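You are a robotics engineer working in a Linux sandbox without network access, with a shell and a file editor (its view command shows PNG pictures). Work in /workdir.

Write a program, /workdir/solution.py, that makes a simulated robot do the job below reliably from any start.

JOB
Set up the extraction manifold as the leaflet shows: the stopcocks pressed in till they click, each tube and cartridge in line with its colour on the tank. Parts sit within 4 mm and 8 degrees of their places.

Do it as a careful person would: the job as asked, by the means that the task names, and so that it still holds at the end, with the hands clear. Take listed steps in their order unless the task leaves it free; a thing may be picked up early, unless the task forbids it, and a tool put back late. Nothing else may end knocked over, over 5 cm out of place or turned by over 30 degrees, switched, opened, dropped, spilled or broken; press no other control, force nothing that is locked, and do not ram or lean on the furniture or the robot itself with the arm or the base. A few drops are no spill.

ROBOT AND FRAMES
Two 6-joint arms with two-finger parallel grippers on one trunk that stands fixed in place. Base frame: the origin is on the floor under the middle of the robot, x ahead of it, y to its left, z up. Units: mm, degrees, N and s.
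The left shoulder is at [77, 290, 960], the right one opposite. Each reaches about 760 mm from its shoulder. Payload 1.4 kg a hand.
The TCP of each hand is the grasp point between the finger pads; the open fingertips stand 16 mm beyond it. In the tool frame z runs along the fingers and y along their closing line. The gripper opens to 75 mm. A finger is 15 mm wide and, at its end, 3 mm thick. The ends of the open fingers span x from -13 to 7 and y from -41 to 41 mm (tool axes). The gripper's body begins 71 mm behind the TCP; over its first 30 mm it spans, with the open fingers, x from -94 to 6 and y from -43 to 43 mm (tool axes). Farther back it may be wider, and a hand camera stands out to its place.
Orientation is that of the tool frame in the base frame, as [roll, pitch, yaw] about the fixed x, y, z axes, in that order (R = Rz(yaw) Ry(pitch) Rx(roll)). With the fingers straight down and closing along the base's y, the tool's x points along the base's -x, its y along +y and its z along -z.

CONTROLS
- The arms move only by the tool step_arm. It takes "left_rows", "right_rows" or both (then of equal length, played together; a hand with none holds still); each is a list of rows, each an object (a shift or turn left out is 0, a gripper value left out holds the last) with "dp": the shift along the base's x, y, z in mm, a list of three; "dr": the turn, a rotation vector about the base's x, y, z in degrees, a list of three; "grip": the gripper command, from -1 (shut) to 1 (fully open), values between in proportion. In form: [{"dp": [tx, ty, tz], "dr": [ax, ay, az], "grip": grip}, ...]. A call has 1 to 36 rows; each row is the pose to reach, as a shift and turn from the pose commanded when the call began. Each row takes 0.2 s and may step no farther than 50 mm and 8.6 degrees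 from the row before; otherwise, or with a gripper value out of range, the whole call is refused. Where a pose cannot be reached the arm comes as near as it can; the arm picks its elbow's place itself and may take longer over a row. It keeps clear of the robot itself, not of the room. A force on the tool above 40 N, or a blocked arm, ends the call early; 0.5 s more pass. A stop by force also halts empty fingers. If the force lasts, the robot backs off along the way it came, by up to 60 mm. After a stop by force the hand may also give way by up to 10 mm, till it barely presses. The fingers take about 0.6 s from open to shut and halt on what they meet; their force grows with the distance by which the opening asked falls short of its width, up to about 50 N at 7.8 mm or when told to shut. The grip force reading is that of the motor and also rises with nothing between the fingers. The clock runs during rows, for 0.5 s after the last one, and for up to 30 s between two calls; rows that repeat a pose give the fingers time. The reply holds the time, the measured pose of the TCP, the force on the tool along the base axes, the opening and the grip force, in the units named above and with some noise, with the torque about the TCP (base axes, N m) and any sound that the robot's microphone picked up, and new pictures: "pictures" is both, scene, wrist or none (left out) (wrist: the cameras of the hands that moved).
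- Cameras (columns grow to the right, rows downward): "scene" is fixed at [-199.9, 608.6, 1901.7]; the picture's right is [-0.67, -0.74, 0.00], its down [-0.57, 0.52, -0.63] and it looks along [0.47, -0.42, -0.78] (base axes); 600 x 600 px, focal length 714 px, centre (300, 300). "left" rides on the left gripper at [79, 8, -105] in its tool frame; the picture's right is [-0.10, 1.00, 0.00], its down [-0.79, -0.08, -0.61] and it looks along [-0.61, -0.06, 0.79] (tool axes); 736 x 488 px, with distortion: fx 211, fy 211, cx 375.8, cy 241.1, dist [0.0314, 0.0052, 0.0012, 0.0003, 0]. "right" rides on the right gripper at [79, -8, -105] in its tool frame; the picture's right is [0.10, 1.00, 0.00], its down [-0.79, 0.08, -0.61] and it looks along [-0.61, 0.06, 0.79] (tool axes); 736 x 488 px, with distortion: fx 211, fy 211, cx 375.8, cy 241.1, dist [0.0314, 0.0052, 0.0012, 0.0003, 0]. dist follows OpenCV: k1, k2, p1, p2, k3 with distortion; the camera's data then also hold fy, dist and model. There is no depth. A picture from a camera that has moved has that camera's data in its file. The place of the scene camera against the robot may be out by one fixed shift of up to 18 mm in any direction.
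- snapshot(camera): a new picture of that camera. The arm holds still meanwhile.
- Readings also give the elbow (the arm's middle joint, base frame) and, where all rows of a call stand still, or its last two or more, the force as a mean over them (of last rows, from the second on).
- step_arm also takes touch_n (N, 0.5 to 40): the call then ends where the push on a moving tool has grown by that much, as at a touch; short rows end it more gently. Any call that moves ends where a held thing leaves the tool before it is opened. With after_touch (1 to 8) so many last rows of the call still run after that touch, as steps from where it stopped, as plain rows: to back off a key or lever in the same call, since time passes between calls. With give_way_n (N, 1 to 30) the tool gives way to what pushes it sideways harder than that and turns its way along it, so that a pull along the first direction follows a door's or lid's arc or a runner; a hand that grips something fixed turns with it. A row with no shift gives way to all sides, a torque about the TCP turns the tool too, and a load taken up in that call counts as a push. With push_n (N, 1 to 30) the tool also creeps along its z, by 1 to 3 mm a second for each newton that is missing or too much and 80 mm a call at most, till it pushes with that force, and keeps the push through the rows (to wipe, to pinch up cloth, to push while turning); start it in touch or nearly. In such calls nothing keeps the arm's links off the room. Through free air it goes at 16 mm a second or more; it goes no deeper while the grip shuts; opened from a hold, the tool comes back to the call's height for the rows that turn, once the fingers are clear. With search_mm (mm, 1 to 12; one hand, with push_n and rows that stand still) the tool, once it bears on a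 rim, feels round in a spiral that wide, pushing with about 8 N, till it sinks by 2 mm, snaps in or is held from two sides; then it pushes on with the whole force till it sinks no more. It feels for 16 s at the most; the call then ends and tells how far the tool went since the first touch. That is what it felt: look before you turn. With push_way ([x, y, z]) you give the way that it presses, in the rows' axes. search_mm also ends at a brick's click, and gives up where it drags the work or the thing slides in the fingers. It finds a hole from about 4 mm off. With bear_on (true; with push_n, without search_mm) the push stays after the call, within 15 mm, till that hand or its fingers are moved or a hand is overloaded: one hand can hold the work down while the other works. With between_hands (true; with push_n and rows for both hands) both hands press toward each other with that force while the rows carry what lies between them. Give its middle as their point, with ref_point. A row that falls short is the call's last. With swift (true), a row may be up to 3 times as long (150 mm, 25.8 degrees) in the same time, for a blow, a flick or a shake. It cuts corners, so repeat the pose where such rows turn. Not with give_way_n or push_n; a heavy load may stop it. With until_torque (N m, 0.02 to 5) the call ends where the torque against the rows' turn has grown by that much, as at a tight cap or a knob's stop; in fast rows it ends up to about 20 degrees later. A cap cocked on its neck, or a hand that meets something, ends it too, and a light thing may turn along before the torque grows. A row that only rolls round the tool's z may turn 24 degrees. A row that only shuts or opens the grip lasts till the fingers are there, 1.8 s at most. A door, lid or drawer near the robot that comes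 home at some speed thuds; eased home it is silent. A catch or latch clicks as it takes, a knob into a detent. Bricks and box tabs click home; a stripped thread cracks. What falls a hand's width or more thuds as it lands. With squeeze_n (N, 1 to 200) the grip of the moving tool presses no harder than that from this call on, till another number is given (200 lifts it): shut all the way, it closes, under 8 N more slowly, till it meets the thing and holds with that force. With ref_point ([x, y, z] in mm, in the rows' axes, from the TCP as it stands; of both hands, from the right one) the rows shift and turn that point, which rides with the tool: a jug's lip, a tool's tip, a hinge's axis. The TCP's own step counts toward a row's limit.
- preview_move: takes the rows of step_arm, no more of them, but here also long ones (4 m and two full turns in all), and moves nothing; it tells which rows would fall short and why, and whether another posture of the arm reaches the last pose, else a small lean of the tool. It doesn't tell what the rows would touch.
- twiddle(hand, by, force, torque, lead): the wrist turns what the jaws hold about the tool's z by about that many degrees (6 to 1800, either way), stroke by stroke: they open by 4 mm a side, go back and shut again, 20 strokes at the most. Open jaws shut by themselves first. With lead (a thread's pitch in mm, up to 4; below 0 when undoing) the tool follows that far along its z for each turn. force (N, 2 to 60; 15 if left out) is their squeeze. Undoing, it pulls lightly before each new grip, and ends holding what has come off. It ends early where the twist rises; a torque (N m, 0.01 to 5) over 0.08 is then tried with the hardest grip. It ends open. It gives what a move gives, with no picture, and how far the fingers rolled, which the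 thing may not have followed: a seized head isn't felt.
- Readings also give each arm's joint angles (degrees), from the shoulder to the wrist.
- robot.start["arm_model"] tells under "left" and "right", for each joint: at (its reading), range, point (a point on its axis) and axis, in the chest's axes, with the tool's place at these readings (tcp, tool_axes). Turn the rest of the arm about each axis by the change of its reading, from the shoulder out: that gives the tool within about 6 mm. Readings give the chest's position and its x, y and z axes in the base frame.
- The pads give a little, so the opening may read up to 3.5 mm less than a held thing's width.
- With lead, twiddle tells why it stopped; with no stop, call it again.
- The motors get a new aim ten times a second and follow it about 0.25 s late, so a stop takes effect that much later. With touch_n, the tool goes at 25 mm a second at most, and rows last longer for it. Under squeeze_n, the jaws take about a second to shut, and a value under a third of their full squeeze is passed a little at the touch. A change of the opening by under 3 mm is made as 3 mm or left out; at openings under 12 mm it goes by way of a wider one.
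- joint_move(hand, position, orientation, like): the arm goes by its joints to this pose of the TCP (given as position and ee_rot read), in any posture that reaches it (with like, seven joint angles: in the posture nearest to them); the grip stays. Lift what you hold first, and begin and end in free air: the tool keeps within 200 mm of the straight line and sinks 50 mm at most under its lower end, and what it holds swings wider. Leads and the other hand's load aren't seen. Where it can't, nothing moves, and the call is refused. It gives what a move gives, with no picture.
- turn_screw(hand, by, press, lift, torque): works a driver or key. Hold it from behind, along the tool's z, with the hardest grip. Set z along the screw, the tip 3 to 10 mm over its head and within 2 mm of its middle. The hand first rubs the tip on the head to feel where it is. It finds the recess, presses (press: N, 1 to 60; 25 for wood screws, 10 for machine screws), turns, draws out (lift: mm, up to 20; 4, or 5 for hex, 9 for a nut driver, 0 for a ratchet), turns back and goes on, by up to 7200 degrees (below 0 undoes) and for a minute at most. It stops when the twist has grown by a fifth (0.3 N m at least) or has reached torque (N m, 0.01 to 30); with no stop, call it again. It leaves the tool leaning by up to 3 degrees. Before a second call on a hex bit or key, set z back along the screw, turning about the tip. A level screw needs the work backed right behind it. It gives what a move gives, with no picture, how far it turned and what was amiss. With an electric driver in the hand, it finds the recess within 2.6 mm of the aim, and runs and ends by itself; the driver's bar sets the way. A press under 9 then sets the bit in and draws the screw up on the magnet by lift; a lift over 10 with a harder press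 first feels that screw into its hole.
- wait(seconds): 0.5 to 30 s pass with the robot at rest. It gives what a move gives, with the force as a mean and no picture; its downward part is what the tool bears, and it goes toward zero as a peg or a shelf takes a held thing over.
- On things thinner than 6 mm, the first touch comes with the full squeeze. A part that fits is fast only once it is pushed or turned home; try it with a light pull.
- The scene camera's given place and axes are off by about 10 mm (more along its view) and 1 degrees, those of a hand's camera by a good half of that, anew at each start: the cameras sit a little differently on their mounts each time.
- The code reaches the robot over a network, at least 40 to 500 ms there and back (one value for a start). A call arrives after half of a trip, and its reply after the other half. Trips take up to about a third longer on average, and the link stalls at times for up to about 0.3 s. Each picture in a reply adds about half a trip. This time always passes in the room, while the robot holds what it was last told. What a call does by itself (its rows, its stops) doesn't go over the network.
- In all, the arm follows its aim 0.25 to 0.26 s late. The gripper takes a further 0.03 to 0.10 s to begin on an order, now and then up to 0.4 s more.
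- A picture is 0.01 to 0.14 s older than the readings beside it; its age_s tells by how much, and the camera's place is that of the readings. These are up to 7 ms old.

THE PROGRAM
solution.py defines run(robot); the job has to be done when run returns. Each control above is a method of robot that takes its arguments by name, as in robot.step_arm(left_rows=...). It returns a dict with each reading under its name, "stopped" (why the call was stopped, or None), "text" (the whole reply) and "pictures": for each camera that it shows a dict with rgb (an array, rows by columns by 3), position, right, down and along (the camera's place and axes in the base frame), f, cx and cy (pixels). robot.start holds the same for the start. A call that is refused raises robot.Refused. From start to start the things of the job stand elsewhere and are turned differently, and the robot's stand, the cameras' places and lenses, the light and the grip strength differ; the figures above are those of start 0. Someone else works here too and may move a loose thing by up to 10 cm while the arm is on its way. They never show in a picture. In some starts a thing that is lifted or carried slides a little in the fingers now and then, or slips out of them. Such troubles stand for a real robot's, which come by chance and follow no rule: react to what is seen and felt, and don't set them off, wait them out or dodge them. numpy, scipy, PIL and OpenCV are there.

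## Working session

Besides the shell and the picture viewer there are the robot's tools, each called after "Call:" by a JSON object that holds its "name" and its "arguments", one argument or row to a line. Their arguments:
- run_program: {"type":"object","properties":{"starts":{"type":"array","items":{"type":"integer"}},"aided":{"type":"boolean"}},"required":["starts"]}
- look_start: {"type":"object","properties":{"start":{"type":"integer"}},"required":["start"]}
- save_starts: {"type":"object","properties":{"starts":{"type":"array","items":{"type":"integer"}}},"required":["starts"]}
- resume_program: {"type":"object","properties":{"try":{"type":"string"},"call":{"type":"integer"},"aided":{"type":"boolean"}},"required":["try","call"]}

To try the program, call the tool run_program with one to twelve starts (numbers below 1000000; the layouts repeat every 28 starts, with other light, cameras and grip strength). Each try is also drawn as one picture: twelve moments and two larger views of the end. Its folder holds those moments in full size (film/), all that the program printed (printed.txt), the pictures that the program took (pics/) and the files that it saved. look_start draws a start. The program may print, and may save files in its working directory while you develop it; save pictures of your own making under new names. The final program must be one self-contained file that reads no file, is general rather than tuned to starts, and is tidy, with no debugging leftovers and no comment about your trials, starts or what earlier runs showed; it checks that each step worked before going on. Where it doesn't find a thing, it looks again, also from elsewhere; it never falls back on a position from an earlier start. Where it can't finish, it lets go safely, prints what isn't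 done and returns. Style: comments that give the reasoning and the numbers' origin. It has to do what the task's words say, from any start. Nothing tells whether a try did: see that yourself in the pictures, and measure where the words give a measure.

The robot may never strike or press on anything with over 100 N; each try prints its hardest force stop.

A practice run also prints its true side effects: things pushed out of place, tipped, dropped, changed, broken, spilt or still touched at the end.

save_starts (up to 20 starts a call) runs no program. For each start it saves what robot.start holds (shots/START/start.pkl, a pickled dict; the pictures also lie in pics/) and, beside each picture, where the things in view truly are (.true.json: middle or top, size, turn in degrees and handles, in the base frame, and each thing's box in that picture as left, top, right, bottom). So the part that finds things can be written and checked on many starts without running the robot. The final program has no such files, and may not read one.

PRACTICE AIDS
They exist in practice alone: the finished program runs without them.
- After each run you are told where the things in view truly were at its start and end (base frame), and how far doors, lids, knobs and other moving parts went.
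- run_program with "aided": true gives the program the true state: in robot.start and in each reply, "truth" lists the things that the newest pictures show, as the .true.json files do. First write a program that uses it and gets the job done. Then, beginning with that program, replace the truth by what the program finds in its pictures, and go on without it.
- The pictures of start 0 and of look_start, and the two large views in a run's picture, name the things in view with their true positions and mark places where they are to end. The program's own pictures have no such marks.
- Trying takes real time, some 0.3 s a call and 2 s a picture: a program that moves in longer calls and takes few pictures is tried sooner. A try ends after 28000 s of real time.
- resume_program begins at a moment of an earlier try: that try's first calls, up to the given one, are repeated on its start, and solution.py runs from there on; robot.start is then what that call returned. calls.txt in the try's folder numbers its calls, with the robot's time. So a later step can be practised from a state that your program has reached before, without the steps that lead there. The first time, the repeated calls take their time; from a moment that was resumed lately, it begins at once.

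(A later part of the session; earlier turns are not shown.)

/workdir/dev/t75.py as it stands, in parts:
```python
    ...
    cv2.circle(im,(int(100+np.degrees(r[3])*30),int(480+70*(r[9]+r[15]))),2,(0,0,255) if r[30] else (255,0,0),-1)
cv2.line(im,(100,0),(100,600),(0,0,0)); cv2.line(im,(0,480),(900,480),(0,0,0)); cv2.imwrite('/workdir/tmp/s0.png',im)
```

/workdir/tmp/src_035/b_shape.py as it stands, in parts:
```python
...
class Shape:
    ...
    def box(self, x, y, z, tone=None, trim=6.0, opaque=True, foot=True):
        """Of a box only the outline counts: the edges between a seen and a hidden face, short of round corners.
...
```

Call:
{"name": "run_program", "arguments": {
  "starts": [224,225,226,227,228,229,230,231,232,233,234,235]
}}

```text
start 224: the program ran to its end; ended at 2028 s after 1205 calls; force stops 0; side effects: none; picture: runs/035_start224/film.png
truly, at the start (base frame, mm): manifold tank middle [533.0, 38.0, 802.0], turned -81.0 degrees; manifold rack middle [570.0, -256.0, 803.0], turned -84.0 degrees; manifold lid middle [428.0, 374.0, 780.0], turned -95.0 degrees; collection tube middle [548.0, 304.0, 798.0], turned -95.0 degrees; collection tube middle [557.0, 424.0, 798.0], turned -95.0 degrees; collection tube middle [560.0, 464.0, 798.0], turned -95.0 degrees; collection tube middle [551.0, 344.0, 798.0], turned -95.0 degrees; collection tube middle [544.0, 264.0, 798.0], turned -95.0 degrees; collection tube middle [554.0, 384.0, 798.0], turned -95.0 degrees; extraction cartridge middle [459.0, -247.0, 785.0], turned -84.0 degrees; extraction cartridge middle [471.0, -367.0, 785.0], turned -84.0 degrees; extraction cartridge middle [463.0, -287.0, 785.0], turned -84.0 degrees; extraction cartridge middle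 [450.0, -168.0, 785.0], turned -84.0 degrees; extraction cartridge middle [454.0, -208.0, 785.0], turned -84.0 degrees; extraction cartridge middle [467.0, -327.0, 785.0], turned -84.0 degrees; stopcock middle [382.0, -175.0, 768.0], turned -84.0 degrees
truly, at the end (base frame, mm): manifold tank middle [532.0, 38.0, 802.0], turned -81.0 degrees; manifold rack middle [542.0, 50.0, 803.0], turned -81.0 degrees; manifold lid middle [545.0, 50.0, 869.0], turned -81.0 degrees; collection tube middle [532.0, 113.0, 804.0], turned -101.0 degrees; collection tube middle [528.0, 144.0, 804.0], turned -91.0 degrees; collection tube middle [537.0, 83.0, 804.0], turned -121.0 degrees; collection tube middle [548.0, 17.0, 804.0], turned -121.0 degrees; collection tube middle [557.0, -42.0, 804.0], turned -171.0 degrees; collection tube middle [552.0, -13.0, 804.0], turned -154.0 degrees; extraction cartridge middle [530.0, 143.0, 937.0], turned -51.0 degrees; extraction cartridge middle [535.0, 113.0, 937.0], turned -1.0 degrees; extraction cartridge middle [539.0, 84.0, 937.0], turned -20.0 degrees; extraction cartridge middle [551.0, 16.0, 937.0], turned -72.0 degrees; extraction cartridge middle [555.0, -13.0, 937.0], turned -22.0 degrees; extraction cartridge middle [560.0, -43.0, 937.0], turned -11.0 degrees; stopcock middle [526.0, 143.0, 892.0], turned -82.0 degrees
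Setback: the stopcock has not clicked
Setback: the stopcock sits 1.4 mm and 13.0 degrees off
Setback: the stopcock is not where it should be

start 225: the program ran to its end; ended at 1942 s after 1135 calls; force stops 0; side effects: none; picture: runs/035_start225/film.png
truly, at the start (base frame, mm): manifold tank middle [529.0, 29.0, 802.0], turned -89.0 degrees; manifold rack middle [554.0, -263.0, 803.0], turned -88.0 degrees; manifold lid middle [416.0, 339.0, 780.0], turned -83.0 degrees; collection tube middle [547.0, 295.0, 798.0], turned -83.0 degrees; collection tube middle [532.0, 414.0, 798.0], turned -83.0 degrees; collection tube middle [527.0, 454.0, 798.0], turned -83.0 degrees; collection tube middle [542.0, 335.0, 798.0], turned -83.0 degrees; collection tube middle [552.0, 255.0, 798.0], turned -83.0 degrees; collection tube middle [537.0, 374.0, 798.0], turned -83.0 degrees; extraction cartridge middle [444.0, -246.0, 785.0], turned -88.0 degrees; extraction cartridge middle [447.0, -366.0, 785.0], turned -88.0 degrees; extraction cartridge middle [445.0, -286.0, 785.0], turned -88.0 degrees; extraction cartridge middle [442.0, -166.0, 785.0], turned -88.0 degrees; extraction cartridge middle [443.0, -206.0, 785.0], turned -88.0 degrees; extraction cartridge middle [446.0, -326.0, 785.0], turned -88.0 degrees; stopcock middle [373.0, -168.0, 768.0], turned -88.0 degrees
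truly, at the end (base frame, mm): manifold tank middle [529.0, 29.0, 802.0], turned -89.0 degrees; manifold rack middle [543.0, 39.0, 803.0], turned -90.0 degrees; manifold lid middle [543.0, 40.0, 869.0], turned -89.0 degrees; collection tube middle [542.0, 134.0, 804.0], turned -69.0 degrees; collection tube middle [542.0, 104.0, 804.0], turned -121.0 degrees; collection tube middle [542.0, 73.0, 804.0], turned -119.0 degrees; collection tube middle [543.0, 6.0, 804.0], turned -110.0 degrees; collection tube middle [543.0, -25.0, 804.0], turned -98.0 degrees; collection tube middle [543.0, -54.0, 804.0], turned -150.0 degrees; extraction cartridge middle [542.0, 134.0, 937.0], turned -59.0 degrees; extraction cartridge middle [542.0, 104.0, 937.0], turned -8.0 degrees; extraction cartridge middle [542.0, 74.0, 937.0], turned -29.0 degrees; extraction cartridge middle [543.0, 5.0, 937.0], turned -79.0 degrees; extraction cartridge middle [544.0, -54.0, 937.0], turned -31.0 degrees; extraction cartridge middle [544.0, -24.0, 937.0], turned -20.0 degrees; stopcock middle [538.0, 134.0, 892.0], turned -89.0 degrees
Setback: the stopcock has not clicked
Setback: the stopcock has not clicked

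start 226: the program ran to its end; ended at 2226 s after 1159 calls; force stops 0; side effects: none; picture: runs/035_start226/film.png
truly, at the start (base frame, mm): manifold tank middle [549.0, 67.0, 802.0], turned -92.0 degrees; manifold rack middle [551.0, -272.0, 803.0], turned -94.0 degrees; manifold lid middle [433.0, 365.0, 780.0], turned -91.0 degrees; collection tube middle [557.0, 303.0, 798.0], turned -91.0 degrees; collection tube middle [559.0, 423.0, 798.0], turned -91.0 degrees; collection tube middle [559.0, 463.0, 798.0], turned -91.0 degrees; collection tube middle [558.0, 343.0, 798.0], turned -91.0 degrees; collection tube middle [557.0, 263.0, 798.0], turned -91.0 degrees; collection tube middle [558.0, 383.0, 798.0], turned -91.0 degrees; extraction cartridge middle [443.0, -244.0, 785.0], turned -94.0 degrees; extraction cartridge middle [435.0, -364.0, 785.0], turned -94.0 degrees; extraction cartridge middle [440.0, -284.0, 785.0], turned -94.0 degrees; extraction cartridge middle [448.0, -164.0, 785.0], turned -94.0 degrees; extraction cartridge middle [446.0, -204.0, 785.0], turned -94.0 degrees; extraction cartridge middle [437.0, -324.0, 785.0], turned -94.0 degrees; stopcock middle [380.0, -159.0, 768.0], turned -94.0 degrees
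truly, at the end (base frame, mm): manifold tank middle [548.0, 67.0, 802.0], turned -92.0 degrees; manifold rack middle [562.0, 79.0, 803.0], turned -92.0 degrees; manifold lid middle [562.0, 78.0, 869.0], turned -93.0 degrees; collection tube middle [564.0, 143.0, 804.0], turned -102.0 degrees; collection tube middle [566.0, 173.0, 804.0], turned -94.0 degrees; collection tube middle [563.0, 113.0, 804.0], turned -121.0 degrees; collection tube middle [561.0, 45.0, 804.0], turned -104.0 degrees; collection tube middle [559.0, -15.0, 804.0], turned -102.0 degrees; collection tube middle [560.0, 15.0, 804.0], turned -113.0 degrees; extraction cartridge middle [565.0, 142.0, 937.0], turned -32.0 degrees; extraction cartridge middle [566.0, 172.0, 937.0], turned -22.0 degrees; extraction cartridge middle [563.0, 112.0, 937.0], turned -34.0 degrees; extraction cartridge middle [560.0, 44.0, 937.0], turned -72.0 degrees; extraction cartridge middle [558.0, -16.0, 937.0], turned -45.0 degrees; extraction cartridge middle [559.0, 14.0, 937.0], turned -24.0 degrees; stopcock middle [562.0, 172.0, 892.0], turned -93.0 degrees
Setback: the stopcock has not clicked
Setback: the stopcock has not clicked
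Setback: the stopcock has not clicked

start 227: the program ran to its end; ended at 2090 s after 1040 calls; force stops 0; side effects: none; picture: runs/035_start227/film.png
truly, at the start (base frame, mm): manifold tank middle [535.0, 50.0, 802.0], turned -96.0 degrees; manifold rack middle [550.0, -246.0, 803.0], turned -91.0 degrees; manifold lid middle [409.0, 365.0, 780.0], turned -89.0 degrees; collection tube middle [535.0, 307.0, 798.0], turned -89.0 degrees; collection tube middle [533.0, 427.0, 798.0], turned -89.0 degrees; collection tube middle [533.0, 467.0, 798.0], turned -89.0 degrees; collection tube middle [535.0, 347.0, 798.0], turned -89.0 degrees; collection tube middle [536.0, 267.0, 798.0], turned -89.0 degrees; collection tube middle [534.0, 387.0, 798.0], turned -89.0 degrees; extraction cartridge middle [440.0, -225.0, 785.0], turned -91.0 degrees; extraction cartridge middle [439.0, -345.0, 785.0], turned -91.0 degrees; extraction cartridge middle [440.0, -265.0, 785.0], turned -91.0 degrees; extraction cartridge middle [441.0, -145.0, 785.0], turned -91.0 degrees; extraction cartridge middle [441.0, -185.0, 785.0], turned -91.0 degrees; extraction cartridge middle [440.0, -305.0, 785.0], turned -91.0 degrees; stopcock middle [372.0, -144.0, 768.0], turned -91.0 degrees
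truly, at the end (base frame, mm): manifold tank middle [535.0, 50.0, 802.0], turned -96.0 degrees; manifold rack middle [550.0, 60.0, 803.0], turned -95.0 degrees; manifold lid middle [549.0, 60.0, 869.0], turned -96.0 degrees; collection tube middle [555.0, 124.0, 804.0], turned -105.0 degrees; collection tube middle [559.0, 153.0, 804.0], turned -96.0 degrees; collection tube middle [554.0, 94.0, 804.0], turned -134.0 degrees; collection tube middle [547.0, 27.0, 804.0], turned -105.0 degrees; collection tube middle [541.0, -33.0, 804.0], turned -156.0 degrees; collection tube middle [544.0, -2.0, 804.0], turned -106.0 degrees; extraction cartridge middle [556.0, 124.0, 937.0], turned -59.0 degrees; extraction cartridge middle [559.0, 153.0, 937.0], turned -34.0 degrees; extraction cartridge middle [553.0, 94.0, 937.0], turned -37.0 degrees; extraction cartridge middle [546.0, 26.0, 937.0], turned -77.0 degrees; extraction cartridge middle [540.0, -34.0, 937.0], turned -49.0 degrees; extraction cartridge middle [543.0, -4.0, 937.0], turned -36.0 degrees; stopcock middle [555.0, 154.0, 892.0], turned -95.0 degrees

start 228: the program ran to its end; ended at 2108 s after 1180 calls; force stops 0; side effects: none; picture: runs/035_start228/film.png
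truly, at the start (base frame, mm): manifold tank middle [505.0, 6.0, 802.0], turned -81.0 degrees; manifold rack middle [615.0, -305.0, 803.0], turned -82.0 degrees; manifold lid middle [467.0, 332.0, 780.0], turned -96.0 degrees; collection tube middle [585.0, 259.0, 798.0], turned -96.0 degrees; collection tube middle [598.0, 378.0, 798.0], turned -96.0 degrees; collection tube middle [602.0, 418.0, 798.0], turned -96.0 degrees; collection tube middle [589.0, 299.0, 798.0], turned -96.0 degrees; collection tube middle [581.0, 219.0, 798.0], turned -96.0 degrees; collection tube middle [593.0, 338.0, 798.0], turned -96.0 degrees; extraction cartridge middle [504.0, -300.0, 785.0], turned -82.0 degrees; extraction cartridge middle [520.0, -419.0, 785.0], turned -82.0 degrees; extraction cartridge middle [509.0, -340.0, 785.0], turned -82.0 degrees; extraction cartridge middle [493.0, -221.0, 785.0], turned -82.0 degrees; extraction cartridge middle [498.0, -261.0, 785.0], turned -82.0 degrees; extraction cartridge middle [515.0, -380.0, 785.0], turned -82.0 degrees; stopcock middle [424.0, -231.0, 768.0], turned -82.0 degrees
truly, at the end (base frame, mm): manifold tank middle [504.0, 6.0, 802.0], turned -81.0 degrees; manifold rack middle [516.0, 19.0, 803.0], turned -81.0 degrees; manifold lid middle [516.0, 17.0, 869.0], turned -81.0 degrees; collection tube middle [505.0, 82.0, 804.0], turned -101.0 degrees; collection tube middle [501.0, 112.0, 804.0], turned -82.0 degrees; collection tube middle [510.0, 52.0, 804.0], turned -111.0 degrees; collection tube middle [522.0, -14.0, 804.0], turned -145.0 degrees; collection tube middle [530.0, -75.0, 804.0], turned -171.0 degrees; collection tube middle [525.0, -44.0, 804.0], turned -132.0 degrees; extraction cartridge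 middle [502.0, 110.0, 937.0], turned -40.0 degrees; extraction cartridge middle [506.0, 81.0, 937.0], turned 0.0 degrees; extraction cartridge middle [522.0, -17.0, 937.0], turned -52.0 degrees; extraction cartridge middle [511.0, 51.0, 937.0], turned -22.0 degrees; extraction cartridge middle [527.0, -46.0, 937.0], turned -11.0 degrees; extraction cartridge middle [532.0, -75.0, 937.0], turned -2.0 degrees; stopcock middle [498.0, 110.0, 892.0], turned -81.0 degrees
Setback: the stopcock has not clicked

start 229: the program ran to its end; ended at 1734 s after 1069 calls; force stops 0; side effects: none; picture: runs/035_start229/film.png
truly, at the start (base frame, mm): manifold tank middle [513.0, 28.0, 802.0], turned -77.0 degrees; manifold rack middle [566.0, -269.0, 803.0], turned -95.0 degrees; manifold lid middle [421.0, 387.0, 780.0], turned -99.0 degrees; collection tube middle [536.0, 309.0, 798.0], turned -99.0 degrees; collection tube middle [554.0, 427.0, 798.0], turned -99.0 degrees; collection tube middle [560.0, 467.0, 798.0], turned -99.0 degrees; collection tube middle [542.0, 348.0, 798.0], turned -99.0 degrees; collection tube middle [530.0, 269.0, 798.0], turned -99.0 degrees; collection tube middle [548.0, 388.0, 798.0], turned -99.0 degrees; extraction cartridge middle [458.0, -239.0, 785.0], turned -95.0 degrees; extraction cartridge middle [447.0, -359.0, 785.0], turned -95.0 degrees; extraction cartridge middle [455.0, -279.0, 785.0], turned -95.0 degrees; extraction cartridge middle [466.0, -159.0, 785.0], turned -95.0 degrees; extraction cartridge middle [462.0, -199.0, 785.0], turned -95.0 degrees; extraction cartridge middle [451.0, -319.0, 785.0], turned -95.0 degrees; stopcock middle [397.0, -153.0, 768.0], turned -95.0 degrees
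truly, at the end (base frame, mm): manifold tank middle [513.0, 28.0, 802.0], turned -77.0 degrees; manifold rack middle [523.0, 40.0, 803.0], turned -77.0 degrees; manifold lid middle [524.0, 42.0, 869.0], turned -77.0 degrees; collection tube middle [507.0, 103.0, 804.0], turned -108.0 degrees; collection tube middle [501.0, 131.0, 804.0], turned 167.0 degrees; collection tube middle [514.0, 73.0, 804.0], turned -147.0 degrees; collection tube middle [530.0, 8.0, 804.0], turned -158.0 degrees; collection tube middle [544.0, -51.0, 804.0], turned -167.0 degrees; collection tube middle [537.0, -22.0, 804.0], turned -166.0 degrees; extraction cartridge middle [510.0, 105.0, 937.0], turned -27.0 degrees; extraction cartridge middle [502.0, 134.0, 937.0], turned -47.0 degrees; extraction cartridge middle [517.0, 75.0, 937.0], turned -26.0 degrees; extraction cartridge middle [532.0, 9.0, 937.0], turned -78.0 degrees; extraction cartridge middle [546.0, -49.0, 937.0], turned -87.0 degrees; extraction cartridge middle [539.0, -20.0, 937.0], turned -68.0 degrees; stopcock middle [499.0, 133.0, 892.0], turned -78.0 degrees
Setback: the stopcock has not clicked

start 230: the program ran to its end; ended at 2238 s after 1103 calls; force stops 0; side effects: none; picture: runs/035_start230/film.png
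truly, at the start (base frame, mm): manifold tank middle [557.0, 50.0, 802.0], turned -94.0 degrees; manifold rack middle [574.0, -281.0, 803.0], turned -91.0 degrees; manifold lid middle [414.0, 354.0, 780.0], turned -88.0 degrees; collection tube middle [540.0, 297.0, 798.0], turned -88.0 degrees; collection tube middle [537.0, 417.0, 798.0], turned -88.0 degrees; collection tube middle [536.0, 457.0, 798.0], turned -88.0 degrees; collection tube middle [539.0, 337.0, 798.0], turned -88.0 degrees; collection tube middle [542.0, 257.0, 798.0], turned -88.0 degrees; collection tube middle [538.0, 377.0, 798.0], turned -88.0 degrees; extraction cartridge middle [465.0, -259.0, 785.0], turned -91.0 degrees; extraction cartridge middle [462.0, -379.0, 785.0], turned -91.0 degrees; extraction cartridge middle [464.0, -299.0, 785.0], turned -91.0 degrees; extraction cartridge middle [467.0, -179.0, 785.0], turned -91.0 degrees; extraction cartridge middle [466.0, -219.0, 785.0], turned -91.0 degrees; extraction cartridge middle [463.0, -339.0, 785.0], turned -91.0 degrees; stopcock middle [398.0, -177.0, 768.0], turned -91.0 degrees
truly, at the end (base frame, mm): manifold tank middle [557.0, 50.0, 802.0], turned -94.0 degrees; manifold rack middle [572.0, 59.0, 803.0], turned -94.0 degrees; manifold lid middle [571.0, 60.0, 869.0], turned -93.0 degrees; collection tube middle [577.0, 123.0, 804.0], turned -103.0 degrees; collection tube middle [579.0, 153.0, 804.0], turned -95.0 degrees; collection tube middle [574.0, 93.0, 804.0], turned -123.0 degrees; collection tube middle [571.0, 24.0, 804.0], turned -94.0 degrees; collection tube middle [566.0, -35.0, 804.0], turned -145.0 degrees; collection tube middle [567.0, -5.0, 804.0], turned -114.0 degrees; extraction cartridge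 middle [576.0, 154.0, 937.0], turned -73.0 degrees; extraction cartridge middle [574.0, 124.0, 937.0], turned -21.0 degrees; extraction cartridge middle [573.0, 94.0, 937.0], turned -33.0 degrees; extraction cartridge middle [569.0, 26.0, 937.0], turned -73.0 degrees; extraction cartridge middle [566.0, -34.0, 937.0], turned -47.0 degrees; extraction cartridge middle [567.0, -4.0, 937.0], turned -25.0 degrees; stopcock middle [572.0, 154.0, 892.0], turned -93.0 degrees
Setback: the stopcock has not clicked

start 231: the program ran to its end; ended at 2205 s after 1105 calls; force stops 0; side effects: none; picture: runs/035_start231/film.png
truly, at the start (base frame, mm): manifold tank middle [541.0, 49.0, 802.0], turned -84.0 degrees; manifold rack middle [562.0, -284.0, 803.0], turned -91.0 degrees; manifold lid middle [404.0, 364.0, 780.0], turned -90.0 degrees; collection tube middle [529.0, 304.0, 798.0], turned -90.0 degrees; collection tube middle [529.0, 424.0, 798.0], turned -90.0 degrees; collection tube middle [529.0, 464.0, 798.0], turned -90.0 degrees; collection tube middle [529.0, 344.0, 798.0], turned -90.0 degrees; collection tube middle [530.0, 264.0, 798.0], turned -90.0 degrees; collection tube middle [529.0, 384.0, 798.0], turned -90.0 degrees; extraction cartridge middle [453.0, -262.0, 785.0], turned -91.0 degrees; extraction cartridge middle [450.0, -382.0, 785.0], turned -91.0 degrees; extraction cartridge middle [452.0, -302.0, 785.0], turned -91.0 degrees; extraction cartridge middle [455.0, -182.0, 785.0], turned -91.0 degrees; extraction cartridge middle [454.0, -222.0, 785.0], turned -91.0 degrees; extraction cartridge middle [451.0, -342.0, 785.0], turned -91.0 degrees; stopcock middle [386.0, -180.0, 768.0], turned -91.0 degrees
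truly, at the end (base frame, mm): manifold tank middle [541.0, 49.0, 802.0], turned -84.0 degrees; manifold rack middle [553.0, 61.0, 803.0], turned -84.0 degrees; manifold lid middle [554.0, 62.0, 869.0], turned -84.0 degrees; collection tube middle [547.0, 124.0, 804.0], turned -94.0 degrees; collection tube middle [543.0, 154.0, 804.0], turned -85.0 degrees; collection tube middle [550.0, 95.0, 804.0], turned -124.0 degrees; collection tube middle [556.0, 28.0, 804.0], turned -115.0 degrees; collection tube middle [564.0, -31.0, 804.0], turned -175.0 degrees; collection tube middle [561.0, -2.0, 804.0], turned -139.0 degrees; extraction cartridge middle [543.0, 155.0, 937.0], turned -66.0 degrees; extraction cartridge middle [547.0, 125.0, 937.0], turned -12.0 degrees; extraction cartridge middle [550.0, 95.0, 937.0], turned -24.0 degrees; extraction cartridge middle [557.0, 27.0, 937.0], turned -76.0 degrees; extraction cartridge middle [564.0, -32.0, 937.0], turned -85.0 degrees; extraction cartridge middle [561.0, -2.0, 937.0], turned 1.0 degrees; stopcock middle [539.0, 155.0, 892.0], turned -81.0 degrees
Setback: the stopcock has not clicked

start 232: the program ran to its end; ended at 1944 s after 1200 calls; force stops 0; side effects: none; picture: runs/035_start232/film.png
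truly, at the start (base frame, mm): manifold tank middle [535.0, 53.0, 802.0], turned -84.0 degrees; manifold rack middle [554.0, -281.0, 803.0], turned -100.0 degrees; manifold lid middle [402.0, 383.0, 780.0], turned -101.0 degrees; collection tube middle [513.0, 300.0, 798.0], turned -101.0 degrees; collection tube middle [537.0, 418.0, 798.0], turned -101.0 degrees; collection tube middle [545.0, 457.0, 798.0], turned -101.0 degrees; collection tube middle [521.0, 339.0, 798.0], turned -101.0 degrees; collection tube middle [505.0, 261.0, 798.0], turned -101.0 degrees; collection tube middle [529.0, 378.0, 798.0], turned -101.0 degrees; extraction cartridge middle [449.0, -242.0, 785.0], turned -100.0 degrees; extraction cartridge middle [428.0, -360.0, 785.0], turned -100.0 degrees; extraction cartridge middle [442.0, -282.0, 785.0], turned -100.0 degrees; extraction cartridge middle [463.0, -163.0, 785.0], turned -100.0 degrees; extraction cartridge middle [456.0, -203.0, 785.0], turned -100.0 degrees; extraction cartridge middle [435.0, -321.0, 785.0], turned -100.0 degrees; stopcock middle [395.0, -151.0, 768.0], turned -100.0 degrees
truly, at the end (base frame, mm): manifold tank middle [535.0, 53.0, 802.0], turned -84.0 degrees; manifold rack middle [546.0, 65.0, 803.0], turned -84.0 degrees; manifold lid middle [547.0, 66.0, 869.0], turned -84.0 degrees; collection tube middle [539.0, 128.0, 804.0], turned -103.0 degrees; collection tube middle [535.0, 159.0, 804.0], turned -104.0 degrees; collection tube middle [542.0, 99.0, 804.0], turned -144.0 degrees; collection tube middle [549.0, 31.0, 804.0], turned -113.0 degrees; collection tube middle [557.0, -28.0, 804.0], turned -155.0 degrees; collection tube middle [553.0, 2.0, 804.0], turned -142.0 degrees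; extraction cartridge middle [541.0, 129.0, 937.0], turned -44.0 degrees; extraction cartridge middle [537.0, 159.0, 937.0], turned -44.0 degrees; extraction cartridge middle [544.0, 100.0, 937.0], turned -34.0 degrees; extraction cartridge middle [551.0, 32.0, 937.0], turned -75.0 degrees; extraction cartridge middle [557.0, -28.0, 937.0], turned -97.0 degrees; extraction cartridge middle [554.0, 2.0, 937.0], turned -35.0 degrees; stopcock middle [533.0, 159.0, 892.0], turned -85.0 degrees
Setback: the stopcock has not clicked
Setback: the stopcock has not clicked
Setback: the stopcock has slipped out of the fingers

start 233: the program ran to its end; ended at 1691 s after 868 calls; force stops 0; side effects: none; picture: runs/035_start233/film.png
truly, at the start (base frame, mm): manifold tank middle [535.0, 48.0, 802.0], turned -109.0 degrees; manifold rack middle [539.0, -271.0, 803.0], turned -88.0 degrees; manifold lid middle [425.0, 361.0, 780.0], turned -88.0 degrees; collection tube middle [553.0, 306.0, 798.0], turned -88.0 degrees; collection tube middle [548.0, 426.0, 798.0], turned -88.0 degrees; collection tube middle [547.0, 466.0, 798.0], turned -88.0 degrees; collection tube middle [551.0, 346.0, 798.0], turned -88.0 degrees; collection tube middle [554.0, 266.0, 798.0], turned -88.0 degrees; collection tube middle [550.0, 386.0, 798.0], turned -88.0 degrees; extraction cartridge middle [429.0, -255.0, 785.0], turned -88.0 degrees; extraction cartridge middle [433.0, -375.0, 785.0], turned -88.0 degrees; extraction cartridge middle [430.0, -295.0, 785.0], turned -88.0 degrees; extraction cartridge middle [426.0, -175.0, 785.0], turned -88.0 degrees; extraction cartridge middle [427.0, -215.0, 785.0], turned -88.0 degrees; extraction cartridge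 middle [432.0, -335.0, 785.0], turned -88.0 degrees; stopcock middle [357.0, -178.0, 768.0], turned -88.0 degrees
truly, at the end (base frame, mm): manifold tank middle [535.0, 48.0, 802.0], turned -108.0 degrees; manifold rack middle [551.0, 53.0, 803.0], turned -108.0 degrees; manifold lid middle [552.0, 54.0, 869.0], turned -108.0 degrees; collection tube middle [571.0, 113.0, 804.0], turned -108.0 degrees; collection tube middle [581.0, 142.0, 804.0], turned -110.0 degrees; collection tube middle [561.0, 84.0, 804.0], turned -127.0 degrees; collection tube middle [541.0, 20.0, 804.0], turned -118.0 degrees; collection tube middle [522.0, -37.0, 804.0], turned -108.0 degrees; collection tube middle [531.0, -8.0, 804.0], turned -129.0 degrees; extraction cartridge middle [429.0, -255.0, 785.0], turned -88.0 degrees; extraction cartridge middle [433.0, -375.0, 785.0], turned -88.0 degrees; extraction cartridge middle [430.0, -295.0, 785.0], turned -88.0 degrees; extraction cartridge middle [426.0, -175.0, 785.0], turned -88.0 degrees; extraction cartridge middle [427.0, -215.0, 785.0], turned -88.0 degrees; extraction cartridge middle [432.0, -335.0, 785.0], turned -88.0 degrees; stopcock middle [578.0, 144.0, 892.0], turned -107.0 degrees
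Setback: the stopcock has not clicked
Setback: the stopcock is not where it should be
Setback: the stopcock is not found
Setback: the stopcock is not found
Setback: the stopcock is not found
Setback: the stopcock is not found
Setback: the stopcock is not found
Setback: the stopcock is not found
Setback: the stopcock is not found
Setback: the stopcock is not found
Setback: the stopcock is not found
Given up: the stopcock is not found
Not done: stopcock is not in its place (1 of 6)
Not done: cartridge is not in its place (6 of 6)

start 234: the program ran to its end; ended at 2228 s after 1068 calls; force stops 0; side effects: none; picture: runs/035_start234/film.png
truly, at the start (base frame, mm): manifold tank middle [528.0, 43.0, 802.0], turned -86.0 degrees; manifold rack middle [618.0, -268.0, 803.0], turned -84.0 degrees; manifold lid middle [464.0, 364.0, 780.0], turned -94.0 degrees; collection tube middle [584.0, 295.0, 798.0], turned -94.0 degrees; collection tube middle [593.0, 415.0, 798.0], turned -94.0 degrees; collection tube middle [596.0, 455.0, 798.0], turned -94.0 degrees; collection tube middle [587.0, 335.0, 798.0], turned -94.0 degrees; collection tube middle [581.0, 255.0, 798.0], turned -94.0 degrees; collection tube middle [590.0, 375.0, 798.0], turned -94.0 degrees; extraction cartridge middle [506.0, -259.0, 785.0], turned -84.0 degrees; extraction cartridge middle [518.0, -379.0, 785.0], turned -84.0 degrees; extraction cartridge middle [510.0, -299.0, 785.0], turned -84.0 degrees; extraction cartridge middle [498.0, -180.0, 785.0], turned -84.0 degrees; extraction cartridge middle [502.0, -219.0, 785.0], turned -84.0 degrees; extraction cartridge middle [514.0, -339.0, 785.0], turned -84.0 degrees; stopcock middle [430.0, -187.0, 768.0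], turned -84.0 degrees
truly, at the end (base frame, mm): manifold tank middle [527.0, 43.0, 802.0], turned -86.0 degrees; manifold rack middle [541.0, 54.0, 803.0], turned -86.0 degrees; manifold lid middle [540.0, 54.0, 869.0], turned -86.0 degrees; collection tube middle [537.0, 118.0, 804.0], turned -96.0 degrees; collection tube middle [535.0, 148.0, 804.0], turned -94.0 degrees; collection tube middle [539.0, 88.0, 804.0], turned -125.0 degrees; collection tube middle [543.0, 20.0, 804.0], turned -107.0 degrees; collection tube middle [547.0, -40.0, 804.0], turned -177.0 degrees; collection tube middle [545.0, -9.0, 804.0], turned -118.0 degrees; extraction cartridge middle [533.0, 148.0, 937.0], turned -47.0 degrees; extraction cartridge middle [535.0, 118.0, 937.0], turned 5.0 degrees; extraction cartridge middle [537.0, 88.0, 937.0], turned -15.0 degrees; extraction cartridge middle [542.0, 20.0, 937.0], turned -67.0 degrees; extraction cartridge middle [544.0, -10.0, 937.0], turned -18.0 degrees; extraction cartridge middle [547.0, -40.0, 937.0], turned -17.0 degrees; stopcock middle [530.0, 148.0, 892.0], turned -87.0 degrees
Setback: the rack is not where it should be

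start 235: the program ran to its end; ended at 2214 s after 1068 calls; force stops 0; side effects: none; picture: runs/035_start235/film.png
truly, at the start (base frame, mm): manifold tank middle [514.0, 59.0, 802.0], turned -97.0 degrees; manifold rack middle [568.0, -244.0, 803.0], turned -84.0 degrees; manifold lid middle [403.0, 368.0, 780.0], turned -92.0 degrees; collection tube middle [526.0, 303.0, 798.0], turned -92.0 degrees; collection tube middle [531.0, 423.0, 798.0], turned -92.0 degrees; collection tube middle [532.0, 463.0, 798.0], turned -92.0 degrees; collection tube middle [527.0, 343.0, 798.0], turned -92.0 degrees; collection tube middle [524.0, 263.0, 798.0], turned -92.0 degrees; collection tube middle [529.0, 383.0, 798.0], turned -92.0 degrees; extraction cartridge middle [457.0, -234.0, 785.0], turned -84.0 degrees; extraction cartridge middle [469.0, -354.0, 785.0], turned -84.0 degrees; extraction cartridge middle [461.0, -274.0, 785.0], turned -84.0 degrees; extraction cartridge middle [449.0, -155.0, 785.0], turned -84.0 degrees; extraction cartridge middle [453.0, -194.0, 785.0], turned -84.0 degrees; extraction cartridge middle [465.0, -314.0, 785.0], turned -84.0 degrees; stopcock middle [381.0, -161.0, 768.0], turned -84.0 degrees
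truly, at the end (base frame, mm): manifold tank middle [514.0, 59.0, 802.0], turned -97.0 degrees; manifold rack middle [530.0, 67.0, 803.0], turned -97.0 degrees; manifold lid middle [528.0, 67.0, 869.0], turned -97.0 degrees; collection tube middle [537.0, 132.0, 804.0], turned -107.0 degrees; collection tube middle [541.0, 161.0, 804.0], turned -106.0 degrees; collection tube middle [535.0, 101.0, 804.0], turned -137.0 degrees; collection tube middle [526.0, 34.0, 804.0], turned -120.0 degrees; collection tube middle [519.0, -25.0, 804.0], turned -157.0 degrees; collection tube middle [523.0, 4.0, 804.0], turned -118.0 degrees; extraction cartridge middle [539.0, 161.0, 937.0], turned -47.0 degrees; extraction cartridge middle [535.0, 131.0, 937.0], turned -16.0 degrees; extraction cartridge middle [532.0, 101.0, 937.0], turned -28.0 degrees; extraction cartridge middle [524.0, 34.0, 937.0], turned -68.0 degrees; extraction cartridge middle [516.0, -26.0, 937.0], turned -48.0 degrees; extraction cartridge middle [520.0, 4.0, 937.0], turned -18.0 degrees; stopcock middle [535.0, 161.0, 892.0], turned -97.0 degrees
Setback: the stopcock has not clicked
```

```bash
cd /workdir/runs; ls 035_start233; ls 035_start233/film; cat 035_start233/printed.txt | head -30; wc -l 035_start233/calls.txt; sed -n 1,5p 035_start233/calls.txt | cut -c1-250; ls 035_start233/pics | wc -l; ls 035_start233/pics | tail -5; cat ../dev/sm.sh
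```

```text
calls.txt
film
film.png
pics
printed.txt
solution.py
00_0s.png
01_58s.png
02_109s.png
03_164s.png
04_259s.png
05_402s.png
06_616s.png
07_812s.png
08_998s.png
09_1166s.png
10_1443s.png
11_1691s.png
Setback: the stopcock has not clicked
Setback: the stopcock is not where it should be
Setback: the stopcock is not found
Setback: the stopcock is not found
Setback: the stopcock is not found
Setback: the stopcock is not found
Setback: the stopcock is not found
Setback: the stopcock is not found
Setback: the stopcock is not found
Setback: the stopcock is not found
Setback: the stopcock is not found
Given up: the stopcock is not found
Not done: stopcock is not in its place (1 of 6)
Not done: cartridge is not in its place (6 of 6)
868 035_start233/calls.txt
1 2.7 s step_arm
2 3.6 s step_arm
3 4.8 s step_arm
4 11.1 s step_arm
5 12.0 s step_arm
502
926_right.png
929_left.json
929_left.png
931_left.json
931_left.png
#!/bin/sh
# summary of runs
for d in "$@"; do f=/workdir/runs/$d/log.txt; echo "== $d calls $(tail -25 $f | grep -o '^[0-9]*' | tail -1) jumps $(grep -c 'JUMP . scene' $f)/$(grep JUMP $f | grep -vc scene) lowers $(grep -c '\* lower .* [0-9]*[3-9]\.0 ' $f) $(grep '\* release' $f | tail -1 | sed 's/.*release//')"; grep '!!\|Traceback\|Error' $f | cut -c1-150; grep EXTRA $f | grep -v "snap\|click" | sed 's/ step.*EXTRA//' | cut -c1-170| head -8; done
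```

View /workdir/runs/035_start233/film.png

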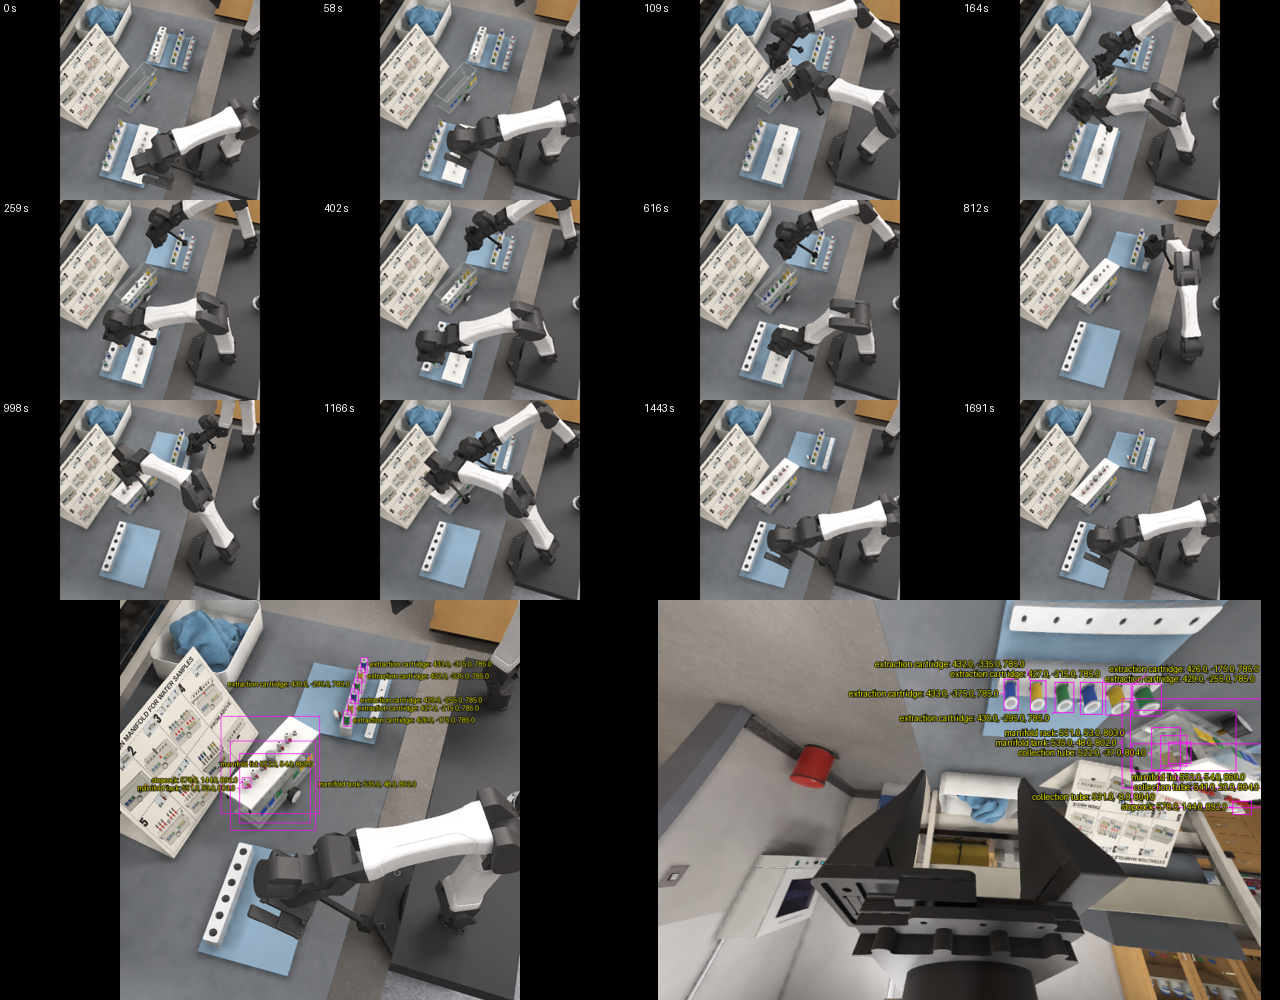

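```bash
cd /workdir/runs/035_start233; ls pics/*.png | wc -l; ls pics/*.png | sed 's/pics\///;s/.png//' | tail -150 | tr '\n' ' '; echo; cat pics/926_right.json | head -c 900; grep -n '' calls.txt | sed -n '640,660p'
```

```text
251
382_left 385_left 388_left 389_right 391_left 392_right 394_left 395_right 404_left 405_right 409_left 410_right 415_left 419_left 423_left 425_left 435_left 436_right 438_left 439_right 441_left 442_right 450_left 451_right 473_left 474_right 479_left 483_left 486_left 488_left 495_left 496_right 498_left 499_right 507_left 508_right 530_left 531_right 536_left 539_left 544_left 545_left 546_right 548_left 549_right 551_left 552_right 573_left 574_right 577_right 580_right 583_right 587_right 594_right 595_left 597_right 598_left 604_right 605_left 626_right 627_left 631_right 634_right 640_right 643_right 651_right 652_left 654_right 655_left 657_right 658_left 665_right 666_left 689_right 690_left 693_right 696_right 700_right 703_right 710_right 711_left 713_right 714_left 717_right 718_left 720_right 721_left 729_right 730_left 751_right 752_left 756_right 760_right 763_right 766_right 772_right 773_left 775_right 776_left 778_right 779_left 792_right 793_left 819_right 820_left 823_right 825_right 827_right 830_left 832_left 836_right 838_right 840_right 843_left 845_left 848_right 850_right 852_right 855_left 857_left 860_right 862_right 864_right 868_left 870_left 873_right 875_right 877_right 880_left 882_left 885_right 887_right 889_right 892_left 894_left 897_right 900_right 902_right 905_left 907_left 910_right 912_right 914_right 917_left 919_left 922_right 924_right 926_right 929_left 931_left 
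{"position": [294.3, -159.9, 1047.7], "right": [-0.0462, 0.9977, -0.0489], "down": [0.3929, 0.0632, 0.9174], "along": [0.9184, 0.0233, -0.3949], "f": 211.0, "cx": 375.8, "cy": 241.1, "fy": 211.0, "dist": [0.0314, 0.0052, 0.0012, 0.0003, 0], "model": "radial", "age_s": 0.027}640:640 1199.3 s step_arm
641:641 1200.4 s step_arm
642:642 1201.3 s step_arm
643:643 1203.3 s step_arm
644:644 1205.0 s step_arm
645:645 1206.0 s step_arm
646:646 1207.7 s step_arm
647:647 1210.3 s step_arm
648:648 1212.9 s step_arm
649:649 1215.5 s step_arm
650:650 1217.1 s step_arm
651:651 1218.0 s step_arm
652:652 1218.9 s step_arm
653:653 1220.4 s step_arm
654:654 1224.9 s step_arm
655:655 1225.8 s step_arm
656:656 1227.3 s step_arm
657:657 1229.3 s step_arm
658:658 1230.2 s step_arm
659:659 1231.7 s step_arm
660:660 1233.6 s step_arm
```

```bash
cd /workdir; cat > dev/mo.py <<'EOF'
import sys,cv2,numpy as np
# mo.py run cols scale name... -> tmp/s0.png (pictures turned upright)
run,cols,sc=sys.argv[1],int(sys.argv[2]),float(sys.argv[3]); ims=[]
for n in sys.argv[4:]:
    n,*box=n.split(':')
    im=cv2.imread(f'/workdir/runs/{run}/pics/{n}.png')[::-1,::-1].copy()
    if box: x0,y0,x1,y1=map(int,box[0].split(',')); im=im[y0:y1,x0:x1]
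    im=cv2.resize(im,None,fx=sc,fy=sc,interpolation=cv2.INTER_CUBIC); cv2.putText(im,n,(5,18),0,0.6,(0,255,255),2); ims.append(im)
h=max(i.shape[0] for i in ims); w=max(i.shape[1] for i in ims)
ims=[cv2.copyMakeBorder(i,0,h-i.shape[0],0,w-i.shape[1],0) for i in ims]
while len(ims)%cols: ims.append(np.zeros_like(ims[0]))
cv2.imwrite('/workdir/tmp/s0.png',np.vstack([np.hstack(ims[k:k+cols]) for k in range(0,len(ims),cols)]))
EOF
python dev/mo.py 035_start233 3 0.7 756_right 760_right 763_right 766_right 772_right 773_left 778_right 779_left 792_right 793_left 819_right 820_left
```

```text
(no output)
```

View /workdir/tmp/s0.png

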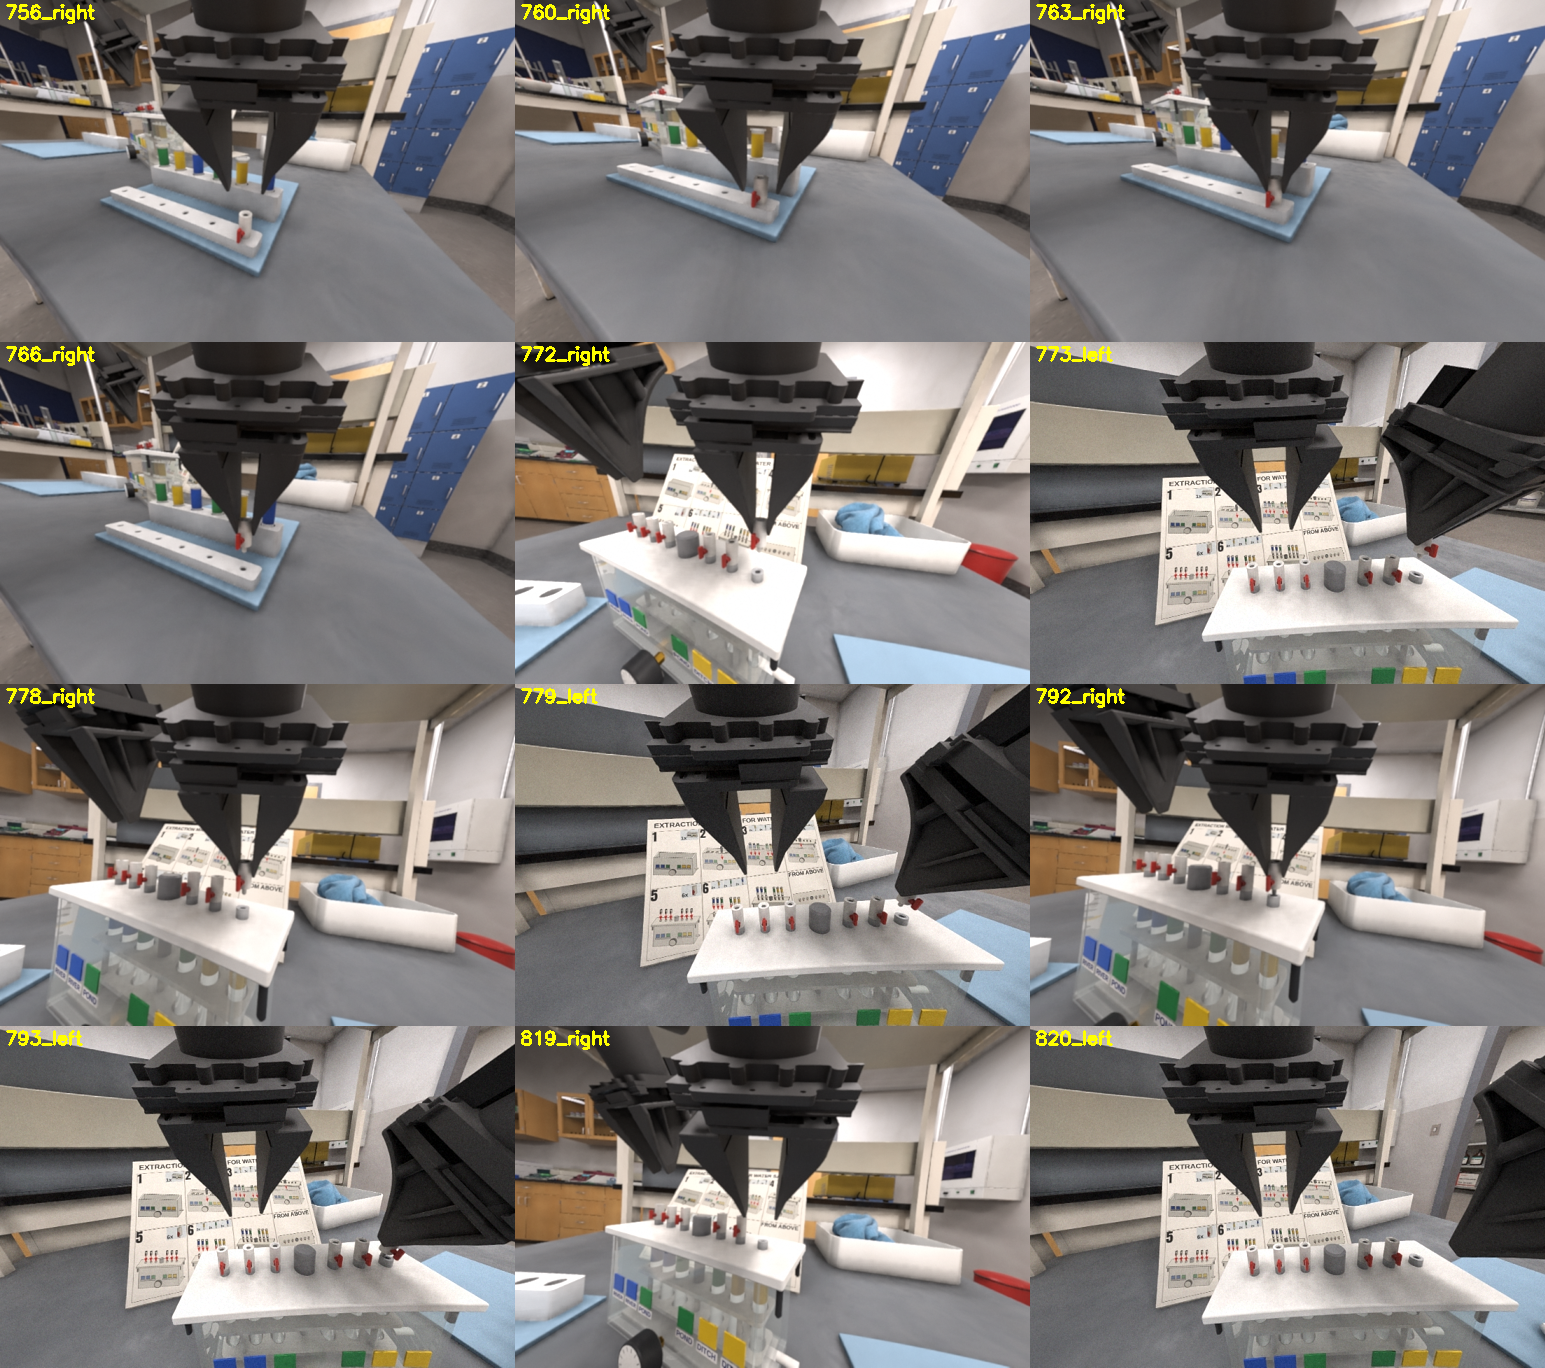

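```bash
cd /workdir; python dev/mo.py 035_start233 4 3.2 763_right:290,220,410,330 766_right:290,220,410,330 772_right:290,230,410,340 773_left:510,245,630,355 775_right:290,230,410,340 776_left:510,245,630,355 778_right:290,230,410,340 779_left:510,265,630,375 792_right:290,230,410,340 793_left:510,270,630,380; cp tmp/s0.png tmp/s1.png; python dev/mo.py 035_start233 3 0.7 823_right 825_right 827_right 830_left 832_left 836_right; sed -n '712,770p' runs/035_start233/calls.txt | tr '\n' ';' | sed 's/ step_arm//g'
```

```text
712 1325.1 s;713 1326.6 s;714 1333.1 s;715 1334.0 s;716 1335.5 s;717 1339.8 s;718 1340.8 s;719 1342.2 s;720 1346.0 s;721 1347.3 s;722 1348.7 s;723 1350.0 s;724 1351.4 s;725 1352.8 s;726 1354.1 s;727 1355.5 s;728 1356.8 s;729 1358.2 s;730 1359.5 s;731 1360.8 s;732 1361.8 s;733 1363.2 s;734 1367.5 s;735 1368.8 s;736 1370.1 s;737 1371.5 s;738 1372.8 s;739 1374.5 s;740 1376.3 s;741 1378.0 s;742 1379.8 s;743 1381.5 s;744 1383.2 s;745 1385.0 s;746 1386.7 s;747 1388.4 s;748 1390.2 s;749 1391.9 s;750 1393.6 s;751 1395.3 s;752 1397.1 s;753 1398.8 s;754 1400.6 s;755 1404.5 s;756 1405.8 s;757 1408.0 s;758 1408.9 s;759 1410.5 s;760 1414.9 s;761 1416.7 s;762 1417.7 s;763 1420.6 s;764 1421.5 s;765 1424.3 s;766 1425.2 s;767 1429.8 s;768 1433.9 s;769 1434.8 s;770 1437.5 s;
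```

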